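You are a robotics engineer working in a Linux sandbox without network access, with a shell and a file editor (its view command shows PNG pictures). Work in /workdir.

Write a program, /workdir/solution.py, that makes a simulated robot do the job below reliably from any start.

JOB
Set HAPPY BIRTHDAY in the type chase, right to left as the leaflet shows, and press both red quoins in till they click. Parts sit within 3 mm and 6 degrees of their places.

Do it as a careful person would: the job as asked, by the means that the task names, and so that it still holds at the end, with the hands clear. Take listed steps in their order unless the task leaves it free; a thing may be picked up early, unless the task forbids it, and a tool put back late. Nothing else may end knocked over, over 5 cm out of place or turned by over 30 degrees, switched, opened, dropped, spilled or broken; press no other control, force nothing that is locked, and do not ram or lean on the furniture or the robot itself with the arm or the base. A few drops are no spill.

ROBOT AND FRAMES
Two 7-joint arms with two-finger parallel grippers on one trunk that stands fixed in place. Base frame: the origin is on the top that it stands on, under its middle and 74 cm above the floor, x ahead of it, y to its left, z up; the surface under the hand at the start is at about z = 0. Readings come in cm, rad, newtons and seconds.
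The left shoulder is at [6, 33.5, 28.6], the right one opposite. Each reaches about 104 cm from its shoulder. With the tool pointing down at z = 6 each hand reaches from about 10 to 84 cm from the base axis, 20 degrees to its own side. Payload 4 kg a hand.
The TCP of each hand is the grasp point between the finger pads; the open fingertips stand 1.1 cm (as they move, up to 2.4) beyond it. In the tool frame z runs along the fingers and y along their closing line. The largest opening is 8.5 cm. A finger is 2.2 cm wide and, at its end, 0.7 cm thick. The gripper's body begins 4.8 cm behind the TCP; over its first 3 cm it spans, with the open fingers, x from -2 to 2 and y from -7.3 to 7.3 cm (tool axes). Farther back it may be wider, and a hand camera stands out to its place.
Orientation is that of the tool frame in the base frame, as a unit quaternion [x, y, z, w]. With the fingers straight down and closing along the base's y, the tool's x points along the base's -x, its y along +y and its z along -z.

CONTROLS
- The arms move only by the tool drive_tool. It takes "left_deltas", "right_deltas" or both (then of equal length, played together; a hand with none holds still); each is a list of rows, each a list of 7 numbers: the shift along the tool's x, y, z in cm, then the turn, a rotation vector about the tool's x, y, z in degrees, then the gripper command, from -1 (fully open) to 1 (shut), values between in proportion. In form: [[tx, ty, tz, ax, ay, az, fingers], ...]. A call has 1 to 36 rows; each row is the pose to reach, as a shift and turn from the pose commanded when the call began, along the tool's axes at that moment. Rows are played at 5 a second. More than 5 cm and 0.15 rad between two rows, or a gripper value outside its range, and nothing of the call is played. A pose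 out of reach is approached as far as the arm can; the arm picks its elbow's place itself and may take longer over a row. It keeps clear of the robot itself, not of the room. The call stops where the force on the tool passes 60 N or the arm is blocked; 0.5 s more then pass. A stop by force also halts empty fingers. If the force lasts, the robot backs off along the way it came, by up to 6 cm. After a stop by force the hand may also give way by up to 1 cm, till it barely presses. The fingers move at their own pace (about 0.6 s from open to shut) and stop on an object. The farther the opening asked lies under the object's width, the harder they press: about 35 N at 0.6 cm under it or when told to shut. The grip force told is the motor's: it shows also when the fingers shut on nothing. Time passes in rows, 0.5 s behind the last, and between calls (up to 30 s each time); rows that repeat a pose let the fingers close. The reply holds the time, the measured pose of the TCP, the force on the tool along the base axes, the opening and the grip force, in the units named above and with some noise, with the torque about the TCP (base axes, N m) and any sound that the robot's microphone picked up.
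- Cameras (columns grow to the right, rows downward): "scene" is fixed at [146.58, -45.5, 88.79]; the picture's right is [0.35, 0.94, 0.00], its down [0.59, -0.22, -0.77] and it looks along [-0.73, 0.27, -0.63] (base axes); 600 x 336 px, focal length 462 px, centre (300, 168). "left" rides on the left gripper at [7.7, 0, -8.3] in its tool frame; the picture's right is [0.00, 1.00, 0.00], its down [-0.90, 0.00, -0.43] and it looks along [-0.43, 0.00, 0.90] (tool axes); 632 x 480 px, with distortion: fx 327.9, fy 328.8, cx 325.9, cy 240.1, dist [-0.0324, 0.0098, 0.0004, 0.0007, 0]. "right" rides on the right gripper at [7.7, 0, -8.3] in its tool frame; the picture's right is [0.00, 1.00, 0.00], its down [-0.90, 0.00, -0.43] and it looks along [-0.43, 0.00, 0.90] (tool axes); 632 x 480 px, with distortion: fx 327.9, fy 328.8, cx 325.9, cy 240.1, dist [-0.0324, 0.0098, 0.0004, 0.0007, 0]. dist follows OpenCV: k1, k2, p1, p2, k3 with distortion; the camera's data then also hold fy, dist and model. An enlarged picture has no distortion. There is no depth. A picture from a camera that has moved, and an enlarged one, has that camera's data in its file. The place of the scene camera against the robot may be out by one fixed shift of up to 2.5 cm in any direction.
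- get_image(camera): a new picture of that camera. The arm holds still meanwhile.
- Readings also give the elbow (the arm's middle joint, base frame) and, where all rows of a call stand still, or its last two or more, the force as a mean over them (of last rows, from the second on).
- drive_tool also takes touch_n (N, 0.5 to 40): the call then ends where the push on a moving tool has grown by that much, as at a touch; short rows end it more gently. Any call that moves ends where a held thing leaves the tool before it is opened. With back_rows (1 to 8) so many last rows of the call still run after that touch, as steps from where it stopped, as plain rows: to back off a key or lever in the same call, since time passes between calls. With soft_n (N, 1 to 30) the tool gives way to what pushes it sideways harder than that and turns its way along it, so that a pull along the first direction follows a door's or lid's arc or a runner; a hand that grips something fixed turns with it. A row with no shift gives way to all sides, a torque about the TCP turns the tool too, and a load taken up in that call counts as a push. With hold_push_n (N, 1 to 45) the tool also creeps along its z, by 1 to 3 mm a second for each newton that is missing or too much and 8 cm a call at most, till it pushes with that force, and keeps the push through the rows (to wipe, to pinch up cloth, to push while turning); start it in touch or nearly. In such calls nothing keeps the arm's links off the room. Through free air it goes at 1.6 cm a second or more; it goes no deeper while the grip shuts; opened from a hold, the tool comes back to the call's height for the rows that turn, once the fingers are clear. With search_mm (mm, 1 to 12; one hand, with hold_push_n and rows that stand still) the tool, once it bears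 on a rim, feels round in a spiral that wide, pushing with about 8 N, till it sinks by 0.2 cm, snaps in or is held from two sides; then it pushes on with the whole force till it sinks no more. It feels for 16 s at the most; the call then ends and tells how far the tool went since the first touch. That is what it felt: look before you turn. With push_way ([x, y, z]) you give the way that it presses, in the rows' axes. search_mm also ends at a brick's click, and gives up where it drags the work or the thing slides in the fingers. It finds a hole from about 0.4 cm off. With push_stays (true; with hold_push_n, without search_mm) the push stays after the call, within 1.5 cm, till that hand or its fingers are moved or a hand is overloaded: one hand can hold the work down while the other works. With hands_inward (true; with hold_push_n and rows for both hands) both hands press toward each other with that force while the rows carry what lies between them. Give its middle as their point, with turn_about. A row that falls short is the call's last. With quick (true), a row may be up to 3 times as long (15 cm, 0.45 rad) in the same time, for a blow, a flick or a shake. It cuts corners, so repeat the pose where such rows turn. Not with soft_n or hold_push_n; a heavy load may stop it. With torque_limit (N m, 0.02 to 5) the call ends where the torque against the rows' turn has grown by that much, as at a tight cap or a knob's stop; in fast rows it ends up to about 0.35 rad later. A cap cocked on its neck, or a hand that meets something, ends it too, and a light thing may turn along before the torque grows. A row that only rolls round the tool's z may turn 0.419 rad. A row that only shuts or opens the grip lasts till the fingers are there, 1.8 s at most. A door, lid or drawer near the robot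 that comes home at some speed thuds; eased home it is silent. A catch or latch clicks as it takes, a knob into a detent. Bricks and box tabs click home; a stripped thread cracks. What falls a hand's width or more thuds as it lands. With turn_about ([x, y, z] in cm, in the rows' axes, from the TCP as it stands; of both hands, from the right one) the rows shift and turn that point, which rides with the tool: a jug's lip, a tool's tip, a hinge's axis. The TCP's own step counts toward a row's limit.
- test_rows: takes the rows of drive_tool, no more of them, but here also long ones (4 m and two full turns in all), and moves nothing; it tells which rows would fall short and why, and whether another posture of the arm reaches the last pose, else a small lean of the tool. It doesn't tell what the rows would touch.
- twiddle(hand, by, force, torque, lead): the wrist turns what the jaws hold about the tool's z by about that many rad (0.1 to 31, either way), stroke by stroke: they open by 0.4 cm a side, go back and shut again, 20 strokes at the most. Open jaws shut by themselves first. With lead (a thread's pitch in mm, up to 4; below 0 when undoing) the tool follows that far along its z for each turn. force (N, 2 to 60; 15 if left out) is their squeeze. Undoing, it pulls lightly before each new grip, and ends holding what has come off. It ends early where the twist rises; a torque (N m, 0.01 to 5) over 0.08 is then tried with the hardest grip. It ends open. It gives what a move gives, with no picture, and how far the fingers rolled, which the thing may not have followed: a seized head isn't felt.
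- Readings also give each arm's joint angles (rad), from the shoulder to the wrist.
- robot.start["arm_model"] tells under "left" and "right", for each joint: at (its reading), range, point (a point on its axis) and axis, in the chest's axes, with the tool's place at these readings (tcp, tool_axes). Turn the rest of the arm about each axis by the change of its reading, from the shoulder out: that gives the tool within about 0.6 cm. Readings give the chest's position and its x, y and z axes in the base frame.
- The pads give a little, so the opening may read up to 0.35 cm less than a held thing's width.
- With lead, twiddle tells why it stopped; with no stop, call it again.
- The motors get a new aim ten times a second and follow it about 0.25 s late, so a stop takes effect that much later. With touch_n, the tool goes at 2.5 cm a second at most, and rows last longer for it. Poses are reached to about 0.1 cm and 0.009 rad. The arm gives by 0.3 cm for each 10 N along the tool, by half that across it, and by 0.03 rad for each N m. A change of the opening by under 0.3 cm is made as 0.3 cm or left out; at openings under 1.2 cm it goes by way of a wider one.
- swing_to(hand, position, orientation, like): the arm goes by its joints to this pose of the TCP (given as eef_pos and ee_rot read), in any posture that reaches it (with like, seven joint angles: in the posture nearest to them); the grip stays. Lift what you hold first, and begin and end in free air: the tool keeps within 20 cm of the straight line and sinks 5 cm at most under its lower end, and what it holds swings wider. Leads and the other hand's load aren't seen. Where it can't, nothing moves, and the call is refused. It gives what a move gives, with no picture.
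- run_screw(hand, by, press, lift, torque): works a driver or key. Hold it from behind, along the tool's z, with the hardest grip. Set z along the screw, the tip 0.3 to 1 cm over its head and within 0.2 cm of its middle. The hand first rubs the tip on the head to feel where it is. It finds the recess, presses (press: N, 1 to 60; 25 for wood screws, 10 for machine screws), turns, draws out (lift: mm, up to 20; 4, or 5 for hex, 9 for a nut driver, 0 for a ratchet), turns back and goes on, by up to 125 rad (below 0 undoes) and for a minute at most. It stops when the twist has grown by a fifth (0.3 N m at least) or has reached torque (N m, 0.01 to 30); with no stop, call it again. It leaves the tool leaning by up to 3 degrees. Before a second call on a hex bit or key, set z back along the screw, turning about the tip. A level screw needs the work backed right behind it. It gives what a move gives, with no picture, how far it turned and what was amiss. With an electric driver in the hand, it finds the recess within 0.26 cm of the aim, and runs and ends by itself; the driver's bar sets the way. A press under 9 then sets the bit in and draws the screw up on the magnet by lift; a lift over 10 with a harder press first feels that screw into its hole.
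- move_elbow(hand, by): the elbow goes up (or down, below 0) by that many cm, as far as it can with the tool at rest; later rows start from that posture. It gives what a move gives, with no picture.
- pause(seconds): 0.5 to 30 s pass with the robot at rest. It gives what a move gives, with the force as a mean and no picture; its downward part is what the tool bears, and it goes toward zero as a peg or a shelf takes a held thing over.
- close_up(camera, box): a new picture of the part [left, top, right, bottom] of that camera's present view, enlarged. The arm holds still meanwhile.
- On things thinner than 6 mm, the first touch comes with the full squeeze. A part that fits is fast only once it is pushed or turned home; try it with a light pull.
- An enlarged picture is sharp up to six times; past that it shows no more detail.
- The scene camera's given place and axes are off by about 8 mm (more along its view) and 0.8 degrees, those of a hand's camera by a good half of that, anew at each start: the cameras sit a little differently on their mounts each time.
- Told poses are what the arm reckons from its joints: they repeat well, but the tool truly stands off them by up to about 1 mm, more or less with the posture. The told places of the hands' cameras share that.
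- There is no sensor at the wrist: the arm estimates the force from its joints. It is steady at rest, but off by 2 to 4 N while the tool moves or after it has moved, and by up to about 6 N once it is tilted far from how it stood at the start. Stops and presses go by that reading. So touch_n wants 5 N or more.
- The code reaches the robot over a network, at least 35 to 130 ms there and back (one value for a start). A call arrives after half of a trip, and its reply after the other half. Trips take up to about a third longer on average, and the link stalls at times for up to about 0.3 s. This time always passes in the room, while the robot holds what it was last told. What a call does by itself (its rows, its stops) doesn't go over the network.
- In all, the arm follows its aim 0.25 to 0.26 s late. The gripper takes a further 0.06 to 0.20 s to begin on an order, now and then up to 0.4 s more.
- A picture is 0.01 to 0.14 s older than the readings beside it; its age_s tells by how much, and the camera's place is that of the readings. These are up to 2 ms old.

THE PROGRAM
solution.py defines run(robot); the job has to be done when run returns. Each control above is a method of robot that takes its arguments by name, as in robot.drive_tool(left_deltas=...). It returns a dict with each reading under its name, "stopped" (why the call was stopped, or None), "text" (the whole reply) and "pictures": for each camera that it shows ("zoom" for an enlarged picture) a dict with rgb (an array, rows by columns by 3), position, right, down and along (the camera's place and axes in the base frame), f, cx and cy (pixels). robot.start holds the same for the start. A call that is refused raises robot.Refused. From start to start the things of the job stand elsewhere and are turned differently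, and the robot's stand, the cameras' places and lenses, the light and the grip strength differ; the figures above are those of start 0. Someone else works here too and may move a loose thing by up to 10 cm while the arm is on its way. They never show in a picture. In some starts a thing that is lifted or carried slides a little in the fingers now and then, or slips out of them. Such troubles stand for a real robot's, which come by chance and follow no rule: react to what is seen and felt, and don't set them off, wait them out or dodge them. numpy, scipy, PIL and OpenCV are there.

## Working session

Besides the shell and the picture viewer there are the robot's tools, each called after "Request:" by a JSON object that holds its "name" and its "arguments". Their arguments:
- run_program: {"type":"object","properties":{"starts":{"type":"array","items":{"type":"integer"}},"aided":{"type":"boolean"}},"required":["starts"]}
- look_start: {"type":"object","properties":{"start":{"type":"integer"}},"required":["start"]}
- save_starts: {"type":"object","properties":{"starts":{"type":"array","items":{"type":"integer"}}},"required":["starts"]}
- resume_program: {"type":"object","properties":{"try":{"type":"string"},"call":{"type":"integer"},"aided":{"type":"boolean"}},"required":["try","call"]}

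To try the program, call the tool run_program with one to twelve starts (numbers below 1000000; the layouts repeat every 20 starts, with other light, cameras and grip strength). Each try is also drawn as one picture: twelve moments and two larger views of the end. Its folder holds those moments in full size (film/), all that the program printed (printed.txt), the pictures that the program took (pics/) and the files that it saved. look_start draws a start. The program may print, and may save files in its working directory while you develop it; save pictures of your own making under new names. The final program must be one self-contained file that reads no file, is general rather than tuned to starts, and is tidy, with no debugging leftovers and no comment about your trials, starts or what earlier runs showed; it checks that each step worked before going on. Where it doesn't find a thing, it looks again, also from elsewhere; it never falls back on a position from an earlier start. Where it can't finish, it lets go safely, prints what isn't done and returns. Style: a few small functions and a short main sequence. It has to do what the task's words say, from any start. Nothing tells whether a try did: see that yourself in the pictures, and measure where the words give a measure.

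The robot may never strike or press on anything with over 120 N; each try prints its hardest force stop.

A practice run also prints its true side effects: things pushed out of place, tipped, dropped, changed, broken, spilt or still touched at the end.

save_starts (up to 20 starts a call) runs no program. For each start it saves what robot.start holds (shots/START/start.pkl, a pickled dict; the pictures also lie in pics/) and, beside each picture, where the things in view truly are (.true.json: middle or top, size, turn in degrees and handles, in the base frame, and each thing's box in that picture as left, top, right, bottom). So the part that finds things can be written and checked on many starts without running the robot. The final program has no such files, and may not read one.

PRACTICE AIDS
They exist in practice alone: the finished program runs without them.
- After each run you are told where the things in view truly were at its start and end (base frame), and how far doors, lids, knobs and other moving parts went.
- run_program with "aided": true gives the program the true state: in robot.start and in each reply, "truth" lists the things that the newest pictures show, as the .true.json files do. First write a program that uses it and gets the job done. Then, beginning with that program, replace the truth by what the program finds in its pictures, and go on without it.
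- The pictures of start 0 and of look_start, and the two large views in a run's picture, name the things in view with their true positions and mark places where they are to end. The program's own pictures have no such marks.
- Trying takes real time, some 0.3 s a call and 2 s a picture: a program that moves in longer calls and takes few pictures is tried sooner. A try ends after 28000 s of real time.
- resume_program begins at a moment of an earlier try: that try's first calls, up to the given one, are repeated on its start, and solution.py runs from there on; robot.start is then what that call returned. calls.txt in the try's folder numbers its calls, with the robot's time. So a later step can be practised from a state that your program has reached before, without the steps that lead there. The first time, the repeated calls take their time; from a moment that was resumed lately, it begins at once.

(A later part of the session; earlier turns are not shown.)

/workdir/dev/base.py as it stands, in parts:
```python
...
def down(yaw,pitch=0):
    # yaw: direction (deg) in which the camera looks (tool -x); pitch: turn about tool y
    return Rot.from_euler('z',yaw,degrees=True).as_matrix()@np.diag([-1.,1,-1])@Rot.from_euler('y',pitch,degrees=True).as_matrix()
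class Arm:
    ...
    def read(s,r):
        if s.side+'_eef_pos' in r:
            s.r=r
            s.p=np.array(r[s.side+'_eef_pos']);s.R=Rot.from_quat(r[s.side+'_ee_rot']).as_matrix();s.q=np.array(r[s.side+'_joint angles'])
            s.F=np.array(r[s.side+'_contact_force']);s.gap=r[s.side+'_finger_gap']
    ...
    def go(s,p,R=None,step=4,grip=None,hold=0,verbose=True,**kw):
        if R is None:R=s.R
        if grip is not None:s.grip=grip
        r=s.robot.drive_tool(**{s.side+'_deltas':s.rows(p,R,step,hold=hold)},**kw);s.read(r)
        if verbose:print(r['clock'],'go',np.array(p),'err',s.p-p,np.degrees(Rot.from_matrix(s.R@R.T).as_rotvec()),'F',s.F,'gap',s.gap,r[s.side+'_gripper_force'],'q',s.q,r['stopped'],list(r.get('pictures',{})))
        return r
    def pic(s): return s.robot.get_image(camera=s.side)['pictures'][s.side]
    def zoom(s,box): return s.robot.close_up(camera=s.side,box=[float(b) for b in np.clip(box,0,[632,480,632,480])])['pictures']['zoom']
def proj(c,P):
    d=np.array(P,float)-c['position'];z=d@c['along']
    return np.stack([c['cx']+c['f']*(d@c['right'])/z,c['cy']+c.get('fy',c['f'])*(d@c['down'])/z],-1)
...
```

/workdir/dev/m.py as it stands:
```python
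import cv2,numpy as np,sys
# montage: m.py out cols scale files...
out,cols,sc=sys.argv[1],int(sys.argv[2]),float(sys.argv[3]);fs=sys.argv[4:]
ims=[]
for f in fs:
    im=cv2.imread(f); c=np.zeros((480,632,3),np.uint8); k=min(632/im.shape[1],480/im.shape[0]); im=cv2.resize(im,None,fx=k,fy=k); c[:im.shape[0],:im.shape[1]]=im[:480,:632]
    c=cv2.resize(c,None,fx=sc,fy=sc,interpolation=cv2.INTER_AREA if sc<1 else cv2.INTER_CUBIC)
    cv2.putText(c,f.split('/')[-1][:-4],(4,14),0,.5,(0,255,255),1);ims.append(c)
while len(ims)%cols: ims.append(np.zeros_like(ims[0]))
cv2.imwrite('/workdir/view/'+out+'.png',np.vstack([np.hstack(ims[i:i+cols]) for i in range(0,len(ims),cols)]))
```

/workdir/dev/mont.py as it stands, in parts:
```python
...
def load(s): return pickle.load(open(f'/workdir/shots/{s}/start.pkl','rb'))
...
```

View /workdir/view/b.png

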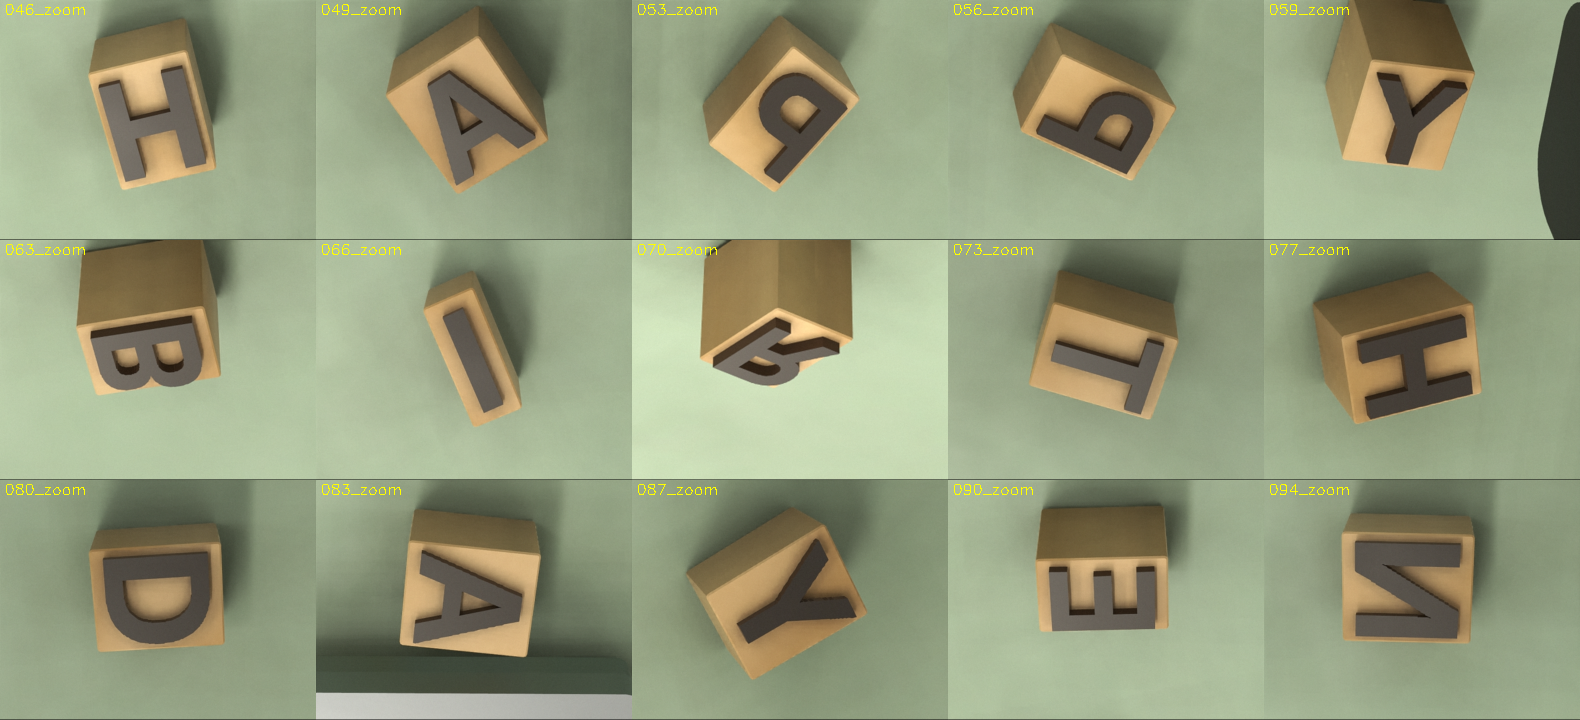

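```bash
cd /workdir && cp runs/007_start0/*.pkl dev/ && cat > dev/ba.py <<'E'
import pickle,numpy as np,cv2
from scipy.spatial.transform import Rotation as Rot
from scipy.optimize import least_squares
from scipy.ndimage import map_coordinates
np.set_printoptions(precision=3,suppress=True,linewidth=160)
L=pickle.load(open('/workdir/dev/chase0.pkl','rb'))
def campose(c,m):
    A=np.array([c['right'],c['down'],c['along']]).T;U,_,V=np.linalg.svd(A);A=U@V
    return c['position']+A@m[:3],A@Rot.from_rotvec(m[3:6]).as_matrix()
def proj(c,m,P):
    p,A=campose(c,m);d=(P-p)@A;x=d[...,0]/d[...,2];y=d[...,1]/d[...,2]
    if 'dist' in c:
        k1,k2,p1,p2,k3=c['dist'];r=x*x+y*y;g=1+k1*r+k2*r*r+k3*r**3
        x,y=x*g+2*p1*x*y+p2*(r+2*x*x),y*g+p1*(r+2*y*y)+2*p2*x*y
    s=1+(m[6] if len(m)>6 else 0)
    return np.stack([c['cx']+s*c['f']*x,c['cy']+s*c.get('fy',c['f'])*y],-1)-0.5
def edges(g):
    # g: short x0,x1,y0,y1, long x0,x1,y0,y1, outer hx, hy
    P=[];N=[];I=[]
    for k,(x0,x1,y0,y1) in enumerate([g[0:4],g[4:8],(-g[8],g[8],-g[9],g[9])]):
        sg=1 if k<2 else -1
        for t in np.linspace(.08,.92,14):
            for y,n in((y0,-1),(y1,1)):P.append([x0+t*(x1-x0),y]);N.append([0,n*sg]);I.append(k)
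        for t in np.linspace(.25,.75,5):
            for x,n in((x0,-1),(x1,1)):P.append([x,y0+t*(y1-y0)]);N.append([n*sg,0]);I.append(k)
    return np.array(P),np.array(N,float),np.array(I)
def world(w,P):
    c,s=np.cos(w[3]),np.sin(w[3]);return np.stack([w[0]+c*P[...,0]-s*P[...,1],w[1]+s*P[...,0]+c*P[...,1],w[2]+0*P[...,0]],-1)
def measure(c,m,w,g,r):
    P,N,I=edges(g);t=np.linspace(-r,r,81);uv=proj(c,m,world(w,P[:,None]+t[None,:,None]*N[:,None]))
    im=c['rgb'][...,2].astype(float);v=map_coordinates(im,[uv[...,1],uv[...,0]],order=3,cval=np.nan,mode='constant')
    h,wd=im.shape;ok=(uv[...,0].min(1)>2)&(uv[...,0].max(1)<wd-3)&(uv[...,1].min(1)>2)&(uv[...,1].max(1)<h-3)
    d=np.gradient(np.nan_to_num(v),axis=1);k=d.argmax(1);ok&=(k>4)&(k<76)
    wgt=np.clip(d-0.4*d.max(1,keepdims=True),0,None)*(np.abs(np.arange(81)-k[:,None])<12)
    tt=(wgt*t).sum(1)/(wgt.sum(1)+1e-9);ok&=np.nan_to_num(v[:,-10:].mean(1)-v[:,:10].mean(1))>25
    return proj(c,m,world(w,P+tt[:,None]*N)),ok
def resid(c,m,w,g,uv):
    P,N,I=edges(g);a=proj(c,m,world(w,P));T=N[:,::-1]*[1,-1];b=proj(c,m,world(w,P+.01*T));n=proj(c,m,world(w,P+.01*N))-a
    t=b-a;cr=lambda u,v:u[:,0]*v[:,1]-u[:,1]*v[:,0]
    return cr(t,uv-a)/cr(t,n)*.01
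if __name__=='__main__':
  for tag in('chasez','chase'):
    cams=[l['pic'] for l in L if l['tag']==tag]
    m=np.zeros(7);w=np.array([55.3,-5.6,1.6,-.005]);g=np.array([-5.7,5.7,1.5,4,-8.1,8.1,-4,-1.5,11,6.3])
    ms=[np.zeros(7) for c in cams]
    for r in(1.2,.8,.5,.3,.2,.2):
        M=[measure(c,m+d,w,g,r) for c,d in zip(cams,ms)]
        free=r<.4
        def f(x):
            m,w,g=x[:7],x[7:11],x[11:21];D=x[21:].reshape(-1,6)*free
            return np.concatenate([resid(c,m+np.r_[d,0],w,g,uv)[ok&((edges(g)[2]<2)|(r<.4))]/.01 for c,d,(uv,ok) in zip(cams,D,M)]+[(x[21:].reshape(-1,6)/[.04,.04,.04,.001,.001,.001]).ravel(),[m[6]/(.01 if free else 1e-5),(g[8]-11)*.1,(g[9]-6.3)*.1,(g[0]+g[1])*(not free)*100,(g[2]+g[7])*(not free)*100]])
        s=least_squares(f,np.r_[m,w,g,np.array(ms)[:,:6].ravel()],loss='soft_l1',x_scale='jac',max_nfev=15);x=s.x
        m,w,g=x[:7],x[7:11],x[11:21];ms=[np.r_[d,0] for d in x[21:].reshape(-1,6)]
        print(tag,r,'m',m[:3],np.degrees(m[3:6]),m[6].round(4),'w',w,'g',g,'med',np.median(np.abs(s.fun)).round(2),len(s.fun))
    print('slots',g[1]-g[0],g[3]-g[2],g[5]-g[4],g[7]-g[6])
    if tag=='chasez':
        print(np.array(ms)[:,:6]*[1,1,1,57.3,57.3,57.3]);pickle.dump((m,w,g),open('/workdir/dev/cal0.pkl','wb'))
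E
time python3 dev/ba.py
```

```text
chasez 1.2 m [ 0.045 -0.02   0.044] [0.009 0.101 0.017] -0.0 w [55.217 -5.877  1.7   -0.01 ] g [-5.842  5.53   1.481  3.953 -8.283  7.996 -4.172 -1.696 11.     6.3  ] med 1.19 960
chasez 0.8 m [ 0.13  -0.054  0.172] [-0.11   0.013 -0.879] -0.0 w [55.079 -5.981  1.801  0.004] g [-5.623  5.623  1.575  4.023 -8.077  8.074 -4.016 -1.57  11.     6.3  ] med 0.59 970
chasez 0.5 m [ 0.129 -0.057  0.179] [-0.112  0.01  -0.854] -0.0 w [55.078 -5.978  1.796  0.003] g [-5.623  5.623  1.573  4.02  -8.078  8.074 -4.018 -1.573 11.     6.3  ] med 0.6 984
chasez 0.3 m [ 0.131 -0.047  0.316] [-0.029 -0.013 -0.73 ] -0.0011 w [55.089 -5.972  1.758  0.001] g [-5.601  5.599  1.569  4.007 -8.045  8.041 -4.001 -1.566 10.954  6.227] med 0.32 1313
chasez 0.2 m [ 0.132 -0.046  0.323] [-0.026 -0.011 -0.766] -0.0011 w [55.09  -5.972  1.761  0.002] g [-5.598  5.597  1.569  4.006 -8.042  8.038 -3.999 -1.565 10.949  6.224] med 0.31 1335
chasez 0.2 m [ 0.133 -0.046  0.323] [-0.025 -0.016 -0.751] -0.0011 w [55.089 -5.972  1.76   0.002] g [-5.599  5.597  1.569  4.006 -8.042  8.038 -3.999 -1.565 10.949  6.224] med 0.31 1336
slots 11.196081707929373 2.4371398186307998 16.080081834314413 2.4347693705952898
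[[-0.007  0.027  0.011 -0.015 -0.014 -0.027]
 [ 0.009 -0.009  0.029 -0.057  0.009 -0.018]
 [ 0.002  0.004 -0.02  -0.045  0.013  0.021]
 [ 0.026  0.     0.004 -0.     0.034  0.013]
 [-0.003  0.009  0.007 -0.007  0.004 -0.004]
 [-0.024 -0.017 -0.02  -0.005  0.074  0.03 ]
 [-0.01  -0.003  0.024  0.009 -0.01   0.014]
 [-0.007 -0.005 -0.004  0.031  0.004 -0.005]
 [ 0.006  0.002 -0.047  0.058 -0.041 -0.014]
 [ 0.007  0.001  0.027  0.037 -0.005 -0.002]
 [ 0.012  0.005 -0.022  0.02  -0.04   0.001]
 [-0.01  -0.012  0.002 -0.027 -0.011 -0.007]]
chase 1.2 m [ 0.073 -0.018  0.054] [-0.081  0.048 -0.243] -0.0 w [55.204 -5.819  1.818 -0.003] g [-5.762  5.519  1.447  3.867 -8.259  7.97  -4.204 -1.731 11.     6.3  ] med 1.49 960
chase 0.8 m [ 0.125 -0.071  0.227] [-0.137  0.019 -0.83 ] -0.0 w [55.081 -5.963  1.789  0.003] g [-5.603  5.603  1.562  3.995 -8.051  8.046 -4.015 -1.582 11.     6.3  ] med 0.67 972
chase 0.5 m [ 0.124 -0.072  0.229] [-0.138  0.021 -0.835] -0.0 w [55.081 -5.974  1.787  0.003] g [-5.603  5.603  1.572  4.006 -8.051  8.046 -4.004 -1.572 11.     6.3  ] med 0.66 979
chase 0.3 m [ 0.148 -0.118  0.757] [-0.07  -0.095 -0.527] 0.0002 w [55.095 -5.953  1.773 -0.003] g [-5.469  5.47   1.54   3.916 -7.858  7.855 -3.905 -1.532 10.709  6.089] med 0.48 1315
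chase 0.2 m [ 0.135 -0.406  2.828] [-0.07  -0.104 -0.517] -0.0003 w [55.115 -5.862  1.724 -0.003] g [-4.964  4.964  1.398  3.553 -7.132  7.128 -3.544 -1.39   9.718  5.526] med 0.45 1346
chase 0.2 m [ 0.14  -0.321  2.235] [-0.068 -0.109 -0.509] -0.0002 w [55.108 -5.888  1.736 -0.003] g [-5.109  5.111  1.439  3.658 -7.341  7.339 -3.648 -1.431 10.005  5.688] med 0.47 1342
slots 10.220043673490617 2.218944836792747 14.679926901376486 2.216913317998979
real	0m33.327s
user	0m41.932s
sys	0m0.136s
```

```bash
cd /workdir && cat > dev/glyph.py <<'E'
import sys;sys.path.insert(0,'/workdir/dev')
from ba import *
m,w,g=pickle.load(open('/workdir/dev/cal0.pkl','rb'))
B=[l['pic'] for l in pickle.load(open('/workdir/dev/blocks0.pkl','rb')) if l['tag']=='blockz']
T=[('H',53.6,-17.4,104),('A',60.6,-16,124),('P',64,5,53),('P',50.2,5.9,-25),('Y',77.7,8.6,82),('B',79.6,-13.1,-168),('I',35.6,-16.1,114),('R',92.4,-6.4,-128),('T',41.2,-23.3,-17),('H',57,10.3,-163),('D',17.3,-1,-176),('A',41.9,-3.1,-6),('Y',29.2,8.4,34),('E',72.3,-11.9,2),('N',26.3,-12.2,-1)]
ims=[]
for c,(n,x,y,a) in zip(B,T):
    s=(np.arange(360)-179.5)/120;X,Y=np.meshgrid(s,-s)
    uv=proj(c,m,world([x,y,2.3,np.radians(a)],np.stack([X,Y],-1))).astype(np.float32)
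    im=cv2.remap(c['rgb'],uv[...,0],uv[...,1],cv2.INTER_CUBIC)
    for k in range(0,360,60):
        im[k,::4]=(0,0,255);im[::4,k]=(0,0,255)
    ims.append(im)
cv2.imwrite('/workdir/view/a.png',np.vstack([np.hstack(ims[i:i+5]) for i in(0,5,10)])[...,::-1])
E
python3 dev/glyph.py; find / -iname "*.ttf" -o -iname "*.otf" 2>/dev/null | head
```

```text
(no output)
```

View /workdir/view/a.png

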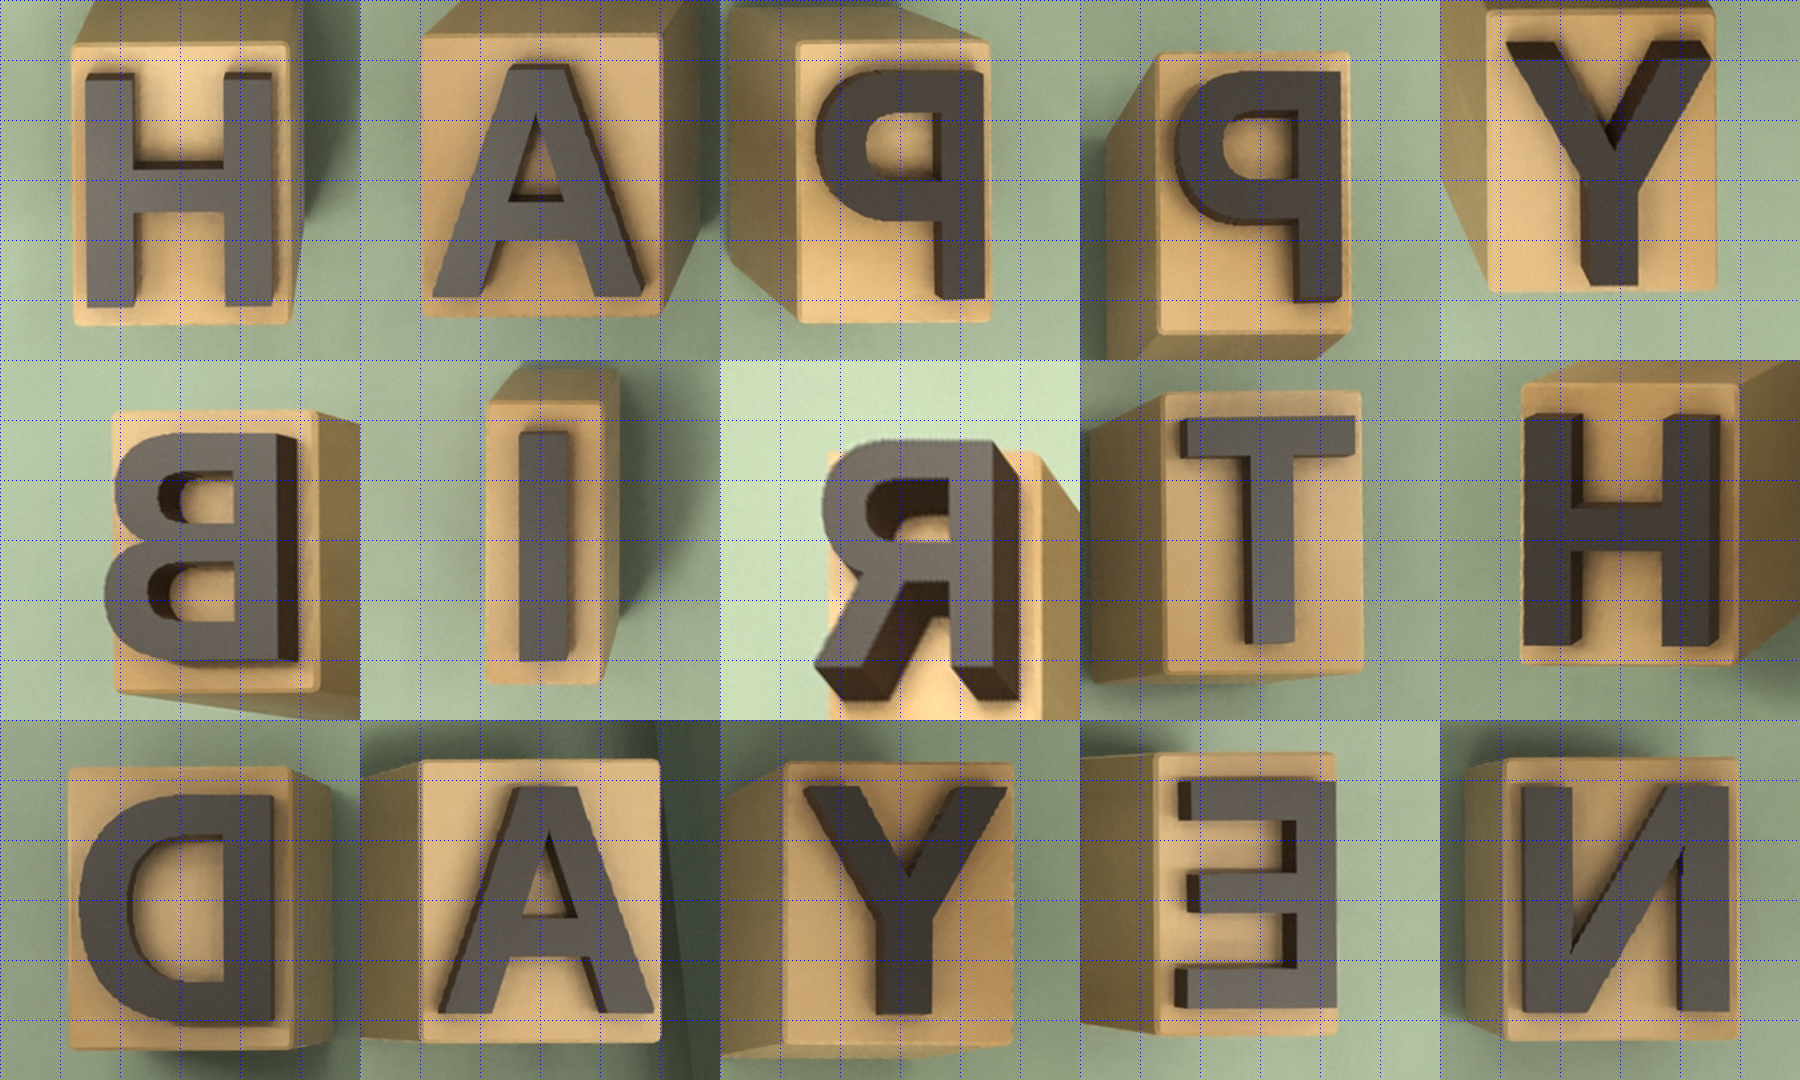

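```bash
cd /workdir && cat > dev/e4.py <<'E'
def G(gap): return 1-2*gap/8.52
def run(robot):
    a=Arm(robot,'right')
    def touch(x,y,z0,z1,gap):
        a.go([x,y,z0+3],down(0),grip=G(gap),hold=2,verbose=False);a.go([x,y,z0],down(0),verbose=False);print('F0',a.F)
        r=a.go([x,y,z1],down(0),step=.25,touch_n=6);
        r=robot.pause(seconds=.5);a.read(r);print('   touch',gap,a.p,a.F)
        a.go([x,y,z0+3],down(0),verbose=False)
    touch(47,-19,3.2,1,0);touch(47,-19,3.2,1,2.3);touch(47,-19,3.2,1,4)
    touch(55,-6,5,3,0);touch(55,-3.17,4,2,0)
    # pick H
    a.go([53.6,-17.4,9],down(-76),grip=G(4.5),hold=2)
    a.go([53.6,-17.4,3.6],down(-76));c=a.pic()
    a.go([53.6,-17.4,3.6],down(-76),grip=1,hold=4);c=a.pic()
    a.go([53.6,-17.4,9],down(-76));c=a.pic();a.zoom([230,240,420,385])
    for dy in (0,.04,.08,.12,.16,-.04,-.08,-.12,-.16):
        y=-3.17+dy
        a.go([55,y,6.2],down(0),verbose=False);a.go([55,y,5.8],down(0),verbose=False);a.go([55,y,5.6],down(0),hold=1)
        a.zoom([230,240,420,385])
        r=a.go([55,y,4],down(0),step=.2,touch_n=6);print('   dy',dy, [k for k in r['text'].split('\n') if 'sound' in k or 'hear' in k])
        a.zoom([230,240,420,385])
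        a.go([55,y,6.2],down(0),verbose=False)
    print(r['text'])
E
cat dev/base.py dev/e4.py > solution.py
```

```text
(no output)
```

Request:
{"name": "run_program", "arguments": {"starts": [0]}}

```text
start 0: the program ran to its end; ended at 84 s after 96 calls; force stops 0; side effects: none; picture: runs/008_start0/film.png
truly, at the start (base frame, cm): wooden letter h block middle [53.6, -17.4, 1.2], turned 104.0 degrees; wooden letter a block middle [60.6, -16.0, 1.2], turned 124.0 degrees; wooden letter p block middle [64.0, 5.0, 1.2], turned 53.0 degrees; wooden letter p block middle [50.2, 5.9, 1.2], turned -25.0 degrees; wooden letter y block middle [77.7, 8.6, 1.2], turned 82.0 degrees; wooden letter b block middle [79.6, -13.1, 1.2], turned -168.0 degrees; wooden letter i block middle [35.6, -16.1, 1.2], turned 114.0 degrees; wooden letter r block middle [92.4, -6.4, 1.2], turned -128.0 degrees; wooden letter t block middle [41.2, -23.3, 1.2], turned -17.0 degrees; wooden letter h block middle [57.0, 10.3, 1.2], turned -163.0 degrees; wooden letter d block middle [17.3, -1.0, 1.2], turned -176.0 degrees; wooden letter a block middle [41.9, -3.1, 1.2], turned -6.0 degrees; wooden letter y block middle [29.2, 8.4, 1.2], turned 34.0 degrees; red quoin middle [71.9, 1.3, 1.0], turned -169.0 degrees; red quoin middle [77.8, -30.4, 1.0], turned -63.0 degrees; type leaflet middle [55.7, 25.5, 13.3], turned 4.0 degrees
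truly, at the end (base frame, cm): wooden letter h block middle [55.1, -3.2, 2.0], turned 179.0 degrees; wooden letter a block middle [60.6, -16.0, 1.2], turned 124.0 degrees; wooden letter p block middle [64.0, 5.0, 1.2], turned 53.0 degrees; wooden letter p block middle [50.2, 5.9, 1.2], turned -25.0 degrees; wooden letter y block middle [77.7, 8.6, 1.2], turned 82.0 degrees; wooden letter b block middle [79.6, -13.1, 1.2], turned -168.0 degrees; wooden letter i block middle [35.6, -16.1, 1.2], turned 114.0 degrees; wooden letter r block middle [92.4, -6.4, 1.2], turned -128.0 degrees; wooden letter t block middle [41.2, -23.3, 1.2], turned -17.0 degrees; wooden letter h block middle [57.0, 10.3, 1.2], turned -163.0 degrees; wooden letter d block middle [17.3, -1.0, 1.2], turned -176.0 degrees; wooden letter a block middle [41.9, -3.1, 1.2], turned -6.0 degrees; wooden letter y block middle [29.2, 8.4, 1.2], turned 34.0 degrees; red quoin middle [71.9, 1.3, 1.0], turned -169.0 degrees; red quoin middle [77.8, -30.4, 1.0], turned -63.0 degrees; wooden letter e block middle [72.3, -11.9, 1.2], turned 2.0 degrees
ar along as the tool got []
   dy -0.04 []
72.8 go [55.   -3.25  5.6 ] err [ 0.08 -0.07 -0.03] [-0.344  0.115  0.115] F [-0.8 -0.4 -0.9] gap 0.0 26.4 q [ 0.178  1.021 -0.756  1.319  0.726  1.084  2.112] None []
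74.1 go [55.   -3.25  4.  ] err [ 0.1  -0.04  1.55] [-0.344  0.115  0.229] F [-1.2 -0.5 -0.3] gap 0.0 25.4 q [ 0.178  1.021 -0.756  1.319  0.726  1.084  2.112] stopped in row 4 (right hand): the force on the tool changed by as much as was asked; the commanded pose now lies on the row's line, as far along as the tool got []
   dy -0.08 []
77.4 go [55.   -3.29  5.6 ] err [0.03 0.07 0.  ] [-0.115  0.     0.   ] F [-0.4  0.1 -1.4] gap 0.0 27.1 q [ 0.178  1.019 -0.756  1.323  0.724  1.08   2.108] None []
78.8 go [55.   -3.29  4.  ] err [0.03 0.04 1.55] [-0.115  0.     0.   ] F [-1.  -0.7 -0.7] gap 0.0 26.9 q [ 0.178  1.019 -0.754  1.323  0.724  1.079  2.108] stopped in row 4 (right hand): the force on the tool changed by as much as was asked; the commanded pose now lies on the row's line, as far along as the tool got []
   dy -0.12 []
82.3 go [55.   -3.33  5.6 ] err [ 0.   -0.03 -0.01] [-0.115  0.115  0.   ] F [-0.7  0.2 -0.7] gap 0.0 26.9 q [ 0.176  1.018 -0.754  1.326  0.723  1.079  2.11 ] None []
83.7 go [55.   -3.33  4.  ] err [ 0.03 -0.02  1.51] [-0.115  0.115  0.   ] F [ 0.1 -0.7 -0.4] gap 0.0 25.2 q [ 0.176  1.019 -0.752  1.325  0.723  1.079  2.11 ] stopped in row 4 (right hand): the force on the tool changed by as much as was asked; the commanded pose now lies on the row's line, as far along as the tool got []
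   dy -0.16 []
clock: 83.7
left_eef_pos: [42.06, 18.53, 34.3]
left_ee_rot: [0.0, 1.0, 0.0, 0.0]
left_contact_force: [0.1, 0.3, 0.4]
left_wrist_torque: [-0.04, 0.03, 0.05]
left_finger_gap: 8.52
left_gripper_force: 0.0
left_joint angles: [-0.031, 0.223, -0.522, 1.52, 0.112, 1.428, 2.646]
left_elbow: [14.99, 33.9, 69.7]
right_eef_pos: [55.03, -3.35, 5.51]
right_ee_rot: [0.0, 1.0, -0.001, -0.001]
right_contact_force: [0.1, -0.7, -0.4]
right_wrist_torque: [0.31, -0.13, 0.12]
right_finger_gap: 0.0
right_gripper_force: 25.2
right_joint angles: [0.176, 1.019, -0.752, 1.325, 0.723, 1.079, 2.11]
right_elbow: [41.2, -27.41, 50.99]
right joints allow a turn about the tool's z of: [6.283, -1.047]
chest position: [-0.0, 0.0, 28.59]
chest axes: [[1.0, 0.0, 0.0], [0.0, 1.0, 0.0], [0.0, 0.0, 1.0]]
stopped in row 4 (right hand): the force on the tool changed by as much as was asked; the commanded pose now lies on the row's line, as far along as the tool got
```

```bash
cd /workdir && d=$(ls -d runs/* | tail -1); sed 's/ q \[[^]]*\]//' $d/printed.txt | cut -c1-220; python3 dev/m.py b 4 0.7 $(ls $d/pics/*.png | tail -n +4 | head -12)
```

```text
F0 [-1.3  0.9 -2.3]
4.6 go [ 47 -19   1] err [-0.03  0.02  1.39] [-0.115  0.    -0.115] F [-0.8  0.  -1.4] gap 0.0 26.2 stopped in row 6 (right hand): the force on the tool changed by as much as was asked; the commanded pose now lies on the
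   touch 0 [ 46.98 -18.99   2.39] [-0.9  0.2 -1.8]
F0 [0.9 0.7 0.2]
10.0 go [ 47 -19   1] err [ 0.   -0.04  1.4 ] [ 0.     0.344 -0.115] F [0.2 1.1 0.4] gap 2.28 0.2 stopped in row 6 (right hand): the force on the tool changed by as much as was asked; the commanded pose now lies on the r
   touch 2.3 [ 47.01 -19.02   2.4 ] [0.4 1.1 0.3]
F0 [ 1.1 -1.7 -1.6]
15.6 go [ 47 -19   1] err [0.   0.05 1.27] [0.    0.344 0.344] F [ 0.8 -1.6 -1.5] gap 3.99 0.4 stopped in row 6 (right hand): the force on the tool changed by as much as was asked; the commanded pose now lies on the row'
   touch 4 [ 47.01 -18.96   2.27] [ 1.  -1.5 -1.7]
F0 [ 0.  -0.7 -2.8]
21.8 go [55 -6  3] err [ 0.03 -0.02  1.19] [ 0.115  0.115 -0.115] F [-1.2 -0.7 -1.6] gap 0.0 29.0 stopped in row 6 (right hand): the force on the tool changed by as much as was asked; the commanded pose now lies on the r
   touch 0 [55.04 -6.01  4.19] [-1.  -0.4 -2.1]
F0 [ 1.6 -0.8 -0.5]
28.1 go [55.   -3.17  2.  ] err [ 0.06 -0.02  1.19] [-0.115 -0.344 -0.115] F [ 0.4 -1.3 -0.1] gap 0.0 27.8 stopped in row 6 (right hand): the force on the tool changed by as much as was asked; the commanded pose now lies
   touch 0 [55.08 -3.17  3.19] [ 0.8 -0.8 -0.9]
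33.1 go [ 53.6 -17.4   9. ] err [ 0.08 -0.02  0.08] [-0.051 -0.251  0.129] F [2.3 0.2 0.2] gap 4.56 0.0 None []
34.9 go [ 53.6 -17.4   3.6] err [-0.03  0.    0.11] [-0.432  0.192  0.129] F [ 1.1 -0.4  0.8] gap 4.56 0.1 None []
36.5 go [ 53.6 -17.4   3.6] err [-0.02 -0.07  0.04] [ 0.412 -0.031  0.22 ] F [1.8 0.2 2.1] gap 2.4 34.4 None []
38.2 go [ 53.6 -17.4   9. ] err [-0.03  0.07 -0.12] [-0.02   0.161 -0.353] F [-0.1 -0.7 -2.1] gap 2.4 34.2 None []
42.8 go [55.   -3.17  5.6 ] err [-0.01 -0.04 -0.01] [ 0.229 -0.115  0.   ] F [ 0.6 -0.8 -2.1] gap 2.4 34.8 None []
45.1 go [55.   -3.17  4.  ] err [0.02 0.02 0.45] [-0.344  0.    -0.115] F [-0.7 -0.9 -0.6] gap 2.4 34.9 stopped in row 8 (right hand): the force on the tool changed by as much as was asked; the commanded pose now lies on
   dy 0 []
48.4 go [55.   -3.13  5.6 ] err [-0.01  0.   -0.04] [0.344 0.344 0.344] F [ 0.3 -2.1 -1. ] gap 2.4 34.9 None []
50.8 go [55.   -3.13  4.  ] err [ 0.03 -0.01  0.45] [-0.458 -0.115 -0.115] F [-0.1 -2.3  0.3] gap 2.4 35.0 stopped in row 8 (right hand): the force on the tool changed by as much as was asked; the commanded pose now lies
   dy 0.04 []
53.7 go [55.   -3.09  5.6 ] err [ 0.04  0.   -0.01] [-0.115  0.229  0.229] F [ 0.7 -0.8 -1.5] gap 0.0 27.1 None []
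55.0 go [55.   -3.09  4.  ] err [0.06 0.02 1.52] [-0.115  0.229  0.229] F [ 1.  -1.1 -0.4] gap 0.0 25.3 stopped in row 4 (right hand): the force on the tool changed by as much as was asked; the commanded pose now lies on
   dy 0.08 []
58.5 go [55.   -3.05  5.6 ] err [ 0.06 -0.01  0.07] [ 0.115 -0.229 -0.229] F [ 0.5  0.8 -0.8] gap 0.0 27.1 None []
59.9 go [55.   -3.05  4.  ] err [0.06 0.03 1.53] [ 0.115 -0.229 -0.115] F [-0.1  1.1 -0.4] gap 0.0 27.1 stopped in row 4 (right hand): the force on the tool changed by as much as was asked; the commanded pose now lies on
   dy 0.12 []
63.4 go [55.   -3.01  5.6 ] err [0.07 0.06 0.04] [-0.229  0.344 -0.115] F [-0.4 -0.5 -2.3] gap 0.0 27.4 None []
64.7 go [55.   -3.01  4.  ] err [0.12 0.04 1.53] [-0.229  0.344  0.344] F [-1.  -0.4 -1.6] gap 0.0 24.4 stopped in row 4 (right hand): the force on the tool changed by as much as was asked; the commanded pose now lies on
   dy 0.16 []
68.0 go [55.   -3.21  5.6 ] err [-0.05  0.09  0.01] [-0.229  0.     0.229] F [ 0.1 -0.4 -1.6] gap 0.0 27.0 None []
69.4 go [55.   -3.21  4.  ] err [-0.04  0.06  1.52] [-0.229  0.     0.229] F [-0.2 -0.3 -0.7] gap 0.0 24.8 stopped in row 4 (right hand): the force on the tool changed by as much as was asked; the commanded pose now lies
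   dy -0.04 []
72.8 go [55.   -3.25  5.6 ] err [ 0.08 -0.07 -0.03] [-0.344  0.115  0.115] F [-0.8 -0.4 -0.9] gap 0.0 26.4 None []
74.1 go [55.   -3.25  4.  ] err [ 0.1  -0.04  1.55] [-0.344  0.115  0.229] F [-1.2 -0.5 -0.3] gap 0.0 25.4 stopped in row 4 (right hand): the force on the tool changed by as much as was asked; the commanded pose now lies
   dy -0.08 []
77.4 go [55.   -3.29  5.6 ] err [0.03 0.07 0.  ] [-0.115  0.     0.   ] F [-0.4  0.1 -1.4] gap 0.0 27.1 None []
78.8 go [55.   -3.29  4.  ] err [0.03 0.04 1.55] [-0.115  0.     0.   ] F [-1.  -0.7 -0.7] gap 0.0 26.9 stopped in row 4 (right hand): the force on the tool changed by as much as was asked; the commanded pose now lies on
   dy -0.12 []
82.3 go [55.   -3.33  5.6 ] err [ 0.   -0.03 -0.01] [-0.115  0.115  0.   ] F [-0.7  0.2 -0.7] gap 0.0 26.9 None []
83.7 go [55.   -3.33  4.  ] err [ 0.03 -0.02  1.51] [-0.115  0.115  0.   ] F [ 0.1 -0.7 -0.4] gap 0.0 25.2 stopped in row 4 (right hand): the force on the tool changed by as much as was asked; the commanded pose now lies
   dy -0.16 []
clock: 83.7
left_eef_pos: [42.06, 18.53, 34.3]
left_ee_rot: [0.0, 1.0, 0.0, 0.0]
left_contact_force: [0.1, 0.3, 0.4]
left_wrist_torque: [-0.04, 0.03, 0.05]
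left_finger_gap: 8.52
left_gripper_force: 0.0
left_joint angles: [-0.031, 0.223, -0.522, 1.52, 0.112, 1.428, 2.646]
left_elbow: [14.99, 33.9, 69.7]
right_eef_pos: [55.03, -3.35, 5.51]
right_ee_rot: [0.0, 1.0, -0.001, -0.001]
right_contact_force: [0.1, -0.7, -0.4]
right_wrist_torque: [0.31, -0.13, 0.12]
right_finger_gap: 0.0
right_gripper_force: 25.2
right_joint angles: [0.176, 1.019, -0.752, 1.325, 0.723, 1.079, 2.11]
right_elbow: [41.2, -27.41, 50.99]
right joints allow a turn about the tool's z of: [6.283, -1.047]
chest position: [-0.0, 0.0, 28.59]
chest axes: [[1.0, 0.0, 0.0], [0.0, 1.0, 0.0], [0.0, 0.0, 1.0]]
stopped in row 4 (right hand): the force on the tool changed by as much as was asked; the commanded pose now lies on the row's line, as far along as the tool got
```

View /workdir/view/b.png

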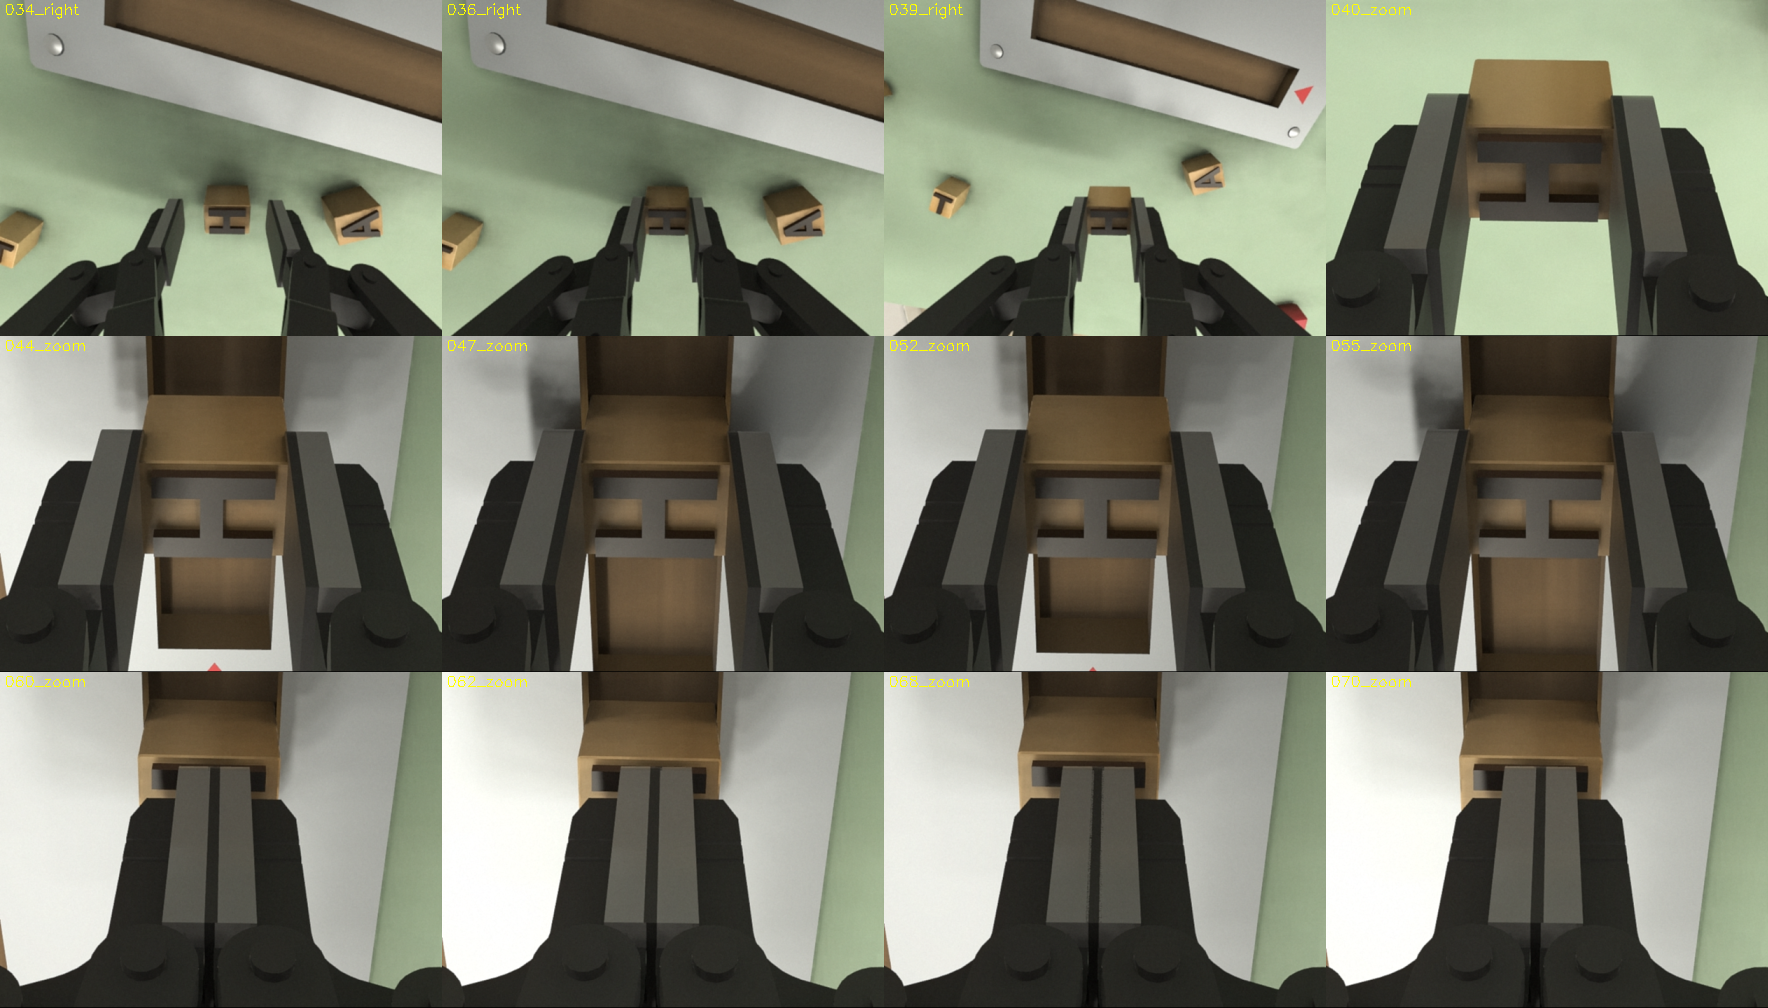

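```bash
cd /workdir && sed -n 44,60p runs/008_start0/calls.txt | cut -c1-200; cat > dev/e5.py <<'E'
def G(gap): return 1-2*gap/8.52
def extra(r): return [k for k in r['text'].split('\n') if not k.startswith(('left','right_','chest','clock','right joints'))]
def run(robot):
    a=Arm(robot,'right');a.grip=1
    r=robot.pause(seconds=.5);a.read(r);print(a.p,a.F,a.gap)
    for z in (4.6,4.8,5.1,5.5,6.2):
        r=a.go([a.p[0],a.p[1],z],a.R);print(extra(r))
    for dy in (.08,.12,.16,-.04,-.08,-.12,-.16):
        y=-3.17+dy
        a.go([55,y,5.8],down(0),verbose=False);a.go([55,y,5.6],down(0),hold=1)
        r=a.go([55,y,4],down(0),step=.2,touch_n=6);print('   dy',dy,extra(r))
        r=a.go([55,y,6.2],down(0));print(extra(r))
E
sed -i "s/,'q',s.q,r\['stopped'\],list(r.get('pictures',{})))/,str(r['stopped'])[:70])/" dev/base.py; cat dev/base.py dev/e5.py > solution.py
```

```text
44 48.4 s close_up
45 50.8 s drive_tool
46 50.8 s close_up
47 51.6 s drive_tool
48 52.0 s drive_tool
49 52.7 s drive_tool
50 53.7 s drive_tool
51 53.7 s close_up
52 55.0 s drive_tool
53 55.1 s close_up
54 56.1 s drive_tool
55 56.9 s drive_tool
56 57.6 s drive_tool
57 58.5 s drive_tool
58 58.6 s close_up
59 59.9 s drive_tool
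60 60.0 s close_up
```

Request:
{"name": "resume_program", "arguments": {"try": "008_start0", "call": 54}}

```text
start 0: the program ran to its end; ended at 88 s after 34 calls; force stops 0; side effects: none; picture: runs/009_start0/film.png
truly, at the start (base frame, cm): wooden letter h block middle [53.6, -17.4, 1.2], turned 104.0 degrees; wooden letter a block middle [60.6, -16.0, 1.2], turned 124.0 degrees; wooden letter p block middle [64.0, 5.0, 1.2], turned 53.0 degrees; wooden letter p block middle [50.2, 5.9, 1.2], turned -25.0 degrees; wooden letter y block middle [77.7, 8.6, 1.2], turned 82.0 degrees; wooden letter b block middle [79.6, -13.1, 1.2], turned -168.0 degrees; wooden letter i block middle [35.6, -16.1, 1.2], turned 114.0 degrees; wooden letter r block middle [92.4, -6.4, 1.2], turned -128.0 degrees; wooden letter t block middle [41.2, -23.3, 1.2], turned -17.0 degrees; wooden letter h block middle [57.0, 10.3, 1.2], turned -163.0 degrees; wooden letter d block middle [17.3, -1.0, 1.2], turned -176.0 degrees; wooden letter a block middle [41.9, -3.1, 1.2], turned -6.0 degrees; wooden letter y block middle [29.2, 8.4, 1.2], turned 34.0 degrees; red quoin middle [71.9, 1.3, 1.0], turned -169.0 degrees; red quoin middle [77.8, -30.4, 1.0], turned -63.0 degrees; type leaflet middle [55.7, 25.5, 13.3], turned 4.0 degrees
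truly, at the end (base frame, cm): wooden letter h block middle [55.1, -3.2, 2.0], turned -178.0 degrees; wooden letter a block middle [60.6, -16.0, 1.2], turned 124.0 degrees; wooden letter p block middle [64.0, 5.0, 1.2], turned 53.0 degrees; wooden letter p block middle [50.2, 5.9, 1.2], turned -25.0 degrees; wooden letter y block middle [77.7, 8.6, 1.2], turned 82.0 degrees; wooden letter b block middle [79.6, -13.1, 1.2], turned -168.0 degrees; wooden letter i block middle [35.6, -16.1, 1.2], turned 114.0 degrees; wooden letter r block middle [92.4, -6.4, 1.2], turned -128.0 degrees; wooden letter t block middle [41.2, -23.3, 1.2], turned -17.0 degrees; wooden letter h block middle [57.0, 10.3, 1.2], turned -163.0 degrees; wooden letter d block middle [17.3, -1.0, 1.2], turned -176.0 degrees; wooden letter a block middle [41.9, -3.1, 1.2], turned -6.0 degrees; wooden letter y block middle [29.2, 8.4, 1.2], turned 34.0 degrees; red quoin middle [71.9, 1.3, 1.0], turned -169.0 degrees; red quoin middle [77.8, -30.4, 1.0], turned -63.0 degrees; wooden letter e block middle [72.3, -11.9, 1.2], turned 2.0 degrees
manded pose now lies on the row's line, as far along as the tool got"]
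72.2 go [55.   -3.01  6.2 ] err [-0.09 -0.01 -0.01] [0.229 0.229 0.115] F [-0.6  0.6 -1.1] gap 0.0 27.5 None
[]
73.9 go [55.   -3.21  5.6 ] err [0.07 0.05 0.02] [-0.115  0.115  0.344] F [-0.1 -0.8 -0.3] gap 0.0 26.7 None
75.3 go [55.   -3.21  4.  ] err [0.1  0.04 1.53] [-0.115  0.115  0.344] F [ 0.2 -1.1 -0.1] gap 0.0 27.0 stopped in row 4 (right hand): the force on the tool changed by as muc
   dy -0.04 ["stopped in row 4 (right hand): the force on the tool changed by as much as was asked; the commanded pose now lies on the row's line, as far along as the tool got"]
76.1 go [55.   -3.21  6.2 ] err [-0.04 -0.04  0.  ] [-0.115  0.    -0.115] F [ 1.4 -0.9 -1.2] gap 0.0 26.8 None
[]
77.8 go [55.   -3.25  5.6 ] err [ 0.05 -0.08  0.  ] [ 0.344 -0.115 -0.115] F [ 0.6  0.4 -0.9] gap 0.0 26.9 None
79.1 go [55.   -3.25  4.  ] err [ 0.07 -0.08  1.51] [ 0.344 -0.115 -0.115] F [ 0.2  0.  -0.2] gap 0.0 24.9 stopped in row 4 (right hand): the force on the tool changed by as muc
   dy -0.08 ["stopped in row 4 (right hand): the force on the tool changed by as much as was asked; the commanded pose now lies on the row's line, as far along as the tool got"]
79.8 go [55.   -3.25  6.2 ] err [-0.08  0.   -0.02] [-0.115  0.115  0.344] F [ 0.8  0.1 -1.1] gap 0.0 26.7 None
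[]
81.5 go [55.   -3.29  5.6 ] err [-0.03 -0.08  0.03] [-0.229  0.115 -0.115] F [ 1.4  0.3 -0.7] gap 0.0 26.8 None
82.9 go [55.   -3.29  4.  ] err [0.03 0.05 1.53] [-0.229  0.115 -0.115] F [ 0.8 -0.8  0.2] gap 0.0 24.2 stopped in row 4 (right hand): the force on the tool changed by as muc
   dy -0.12 ["stopped in row 4 (right hand): the force on the tool changed by as much as was asked; the commanded pose now lies on the row's line, as far along as the tool got"]
83.6 go [55.   -3.29  6.2 ] err [-0.06 -0.12 -0.02] [ 0.229 -0.573 -0.115] F [ 1.2 -0.6 -2.6] gap 0.0 27.6 None
[]
85.3 go [55.   -3.33  5.6 ] err [-0.05 -0.05  0.03] [-0.115 -0.229 -0.229] F [ 1.7 -0.8 -2.9] gap 0.0 26.8 None
86.7 go [55.   -3.33  4.  ] err [0.04 0.01 1.53] [-0.115 -0.229 -0.229] F [ 1.1 -0.7 -2.1] gap 0.0 24.9 stopped in row 4 (right hand): the force on the tool changed by as muc
   dy -0.16 ["stopped in row 4 (right hand): the force on the tool changed by as much as was asked; the commanded pose now lies on the row's line, as far along as the tool got"]
87.5 go [55.   -3.33  6.2 ] err [-0.05 -0.03  0.02] [0.115 0.229 0.344] F [ 0.9 -0.4 -2.6] gap 0.0 27.2 None
[]
```

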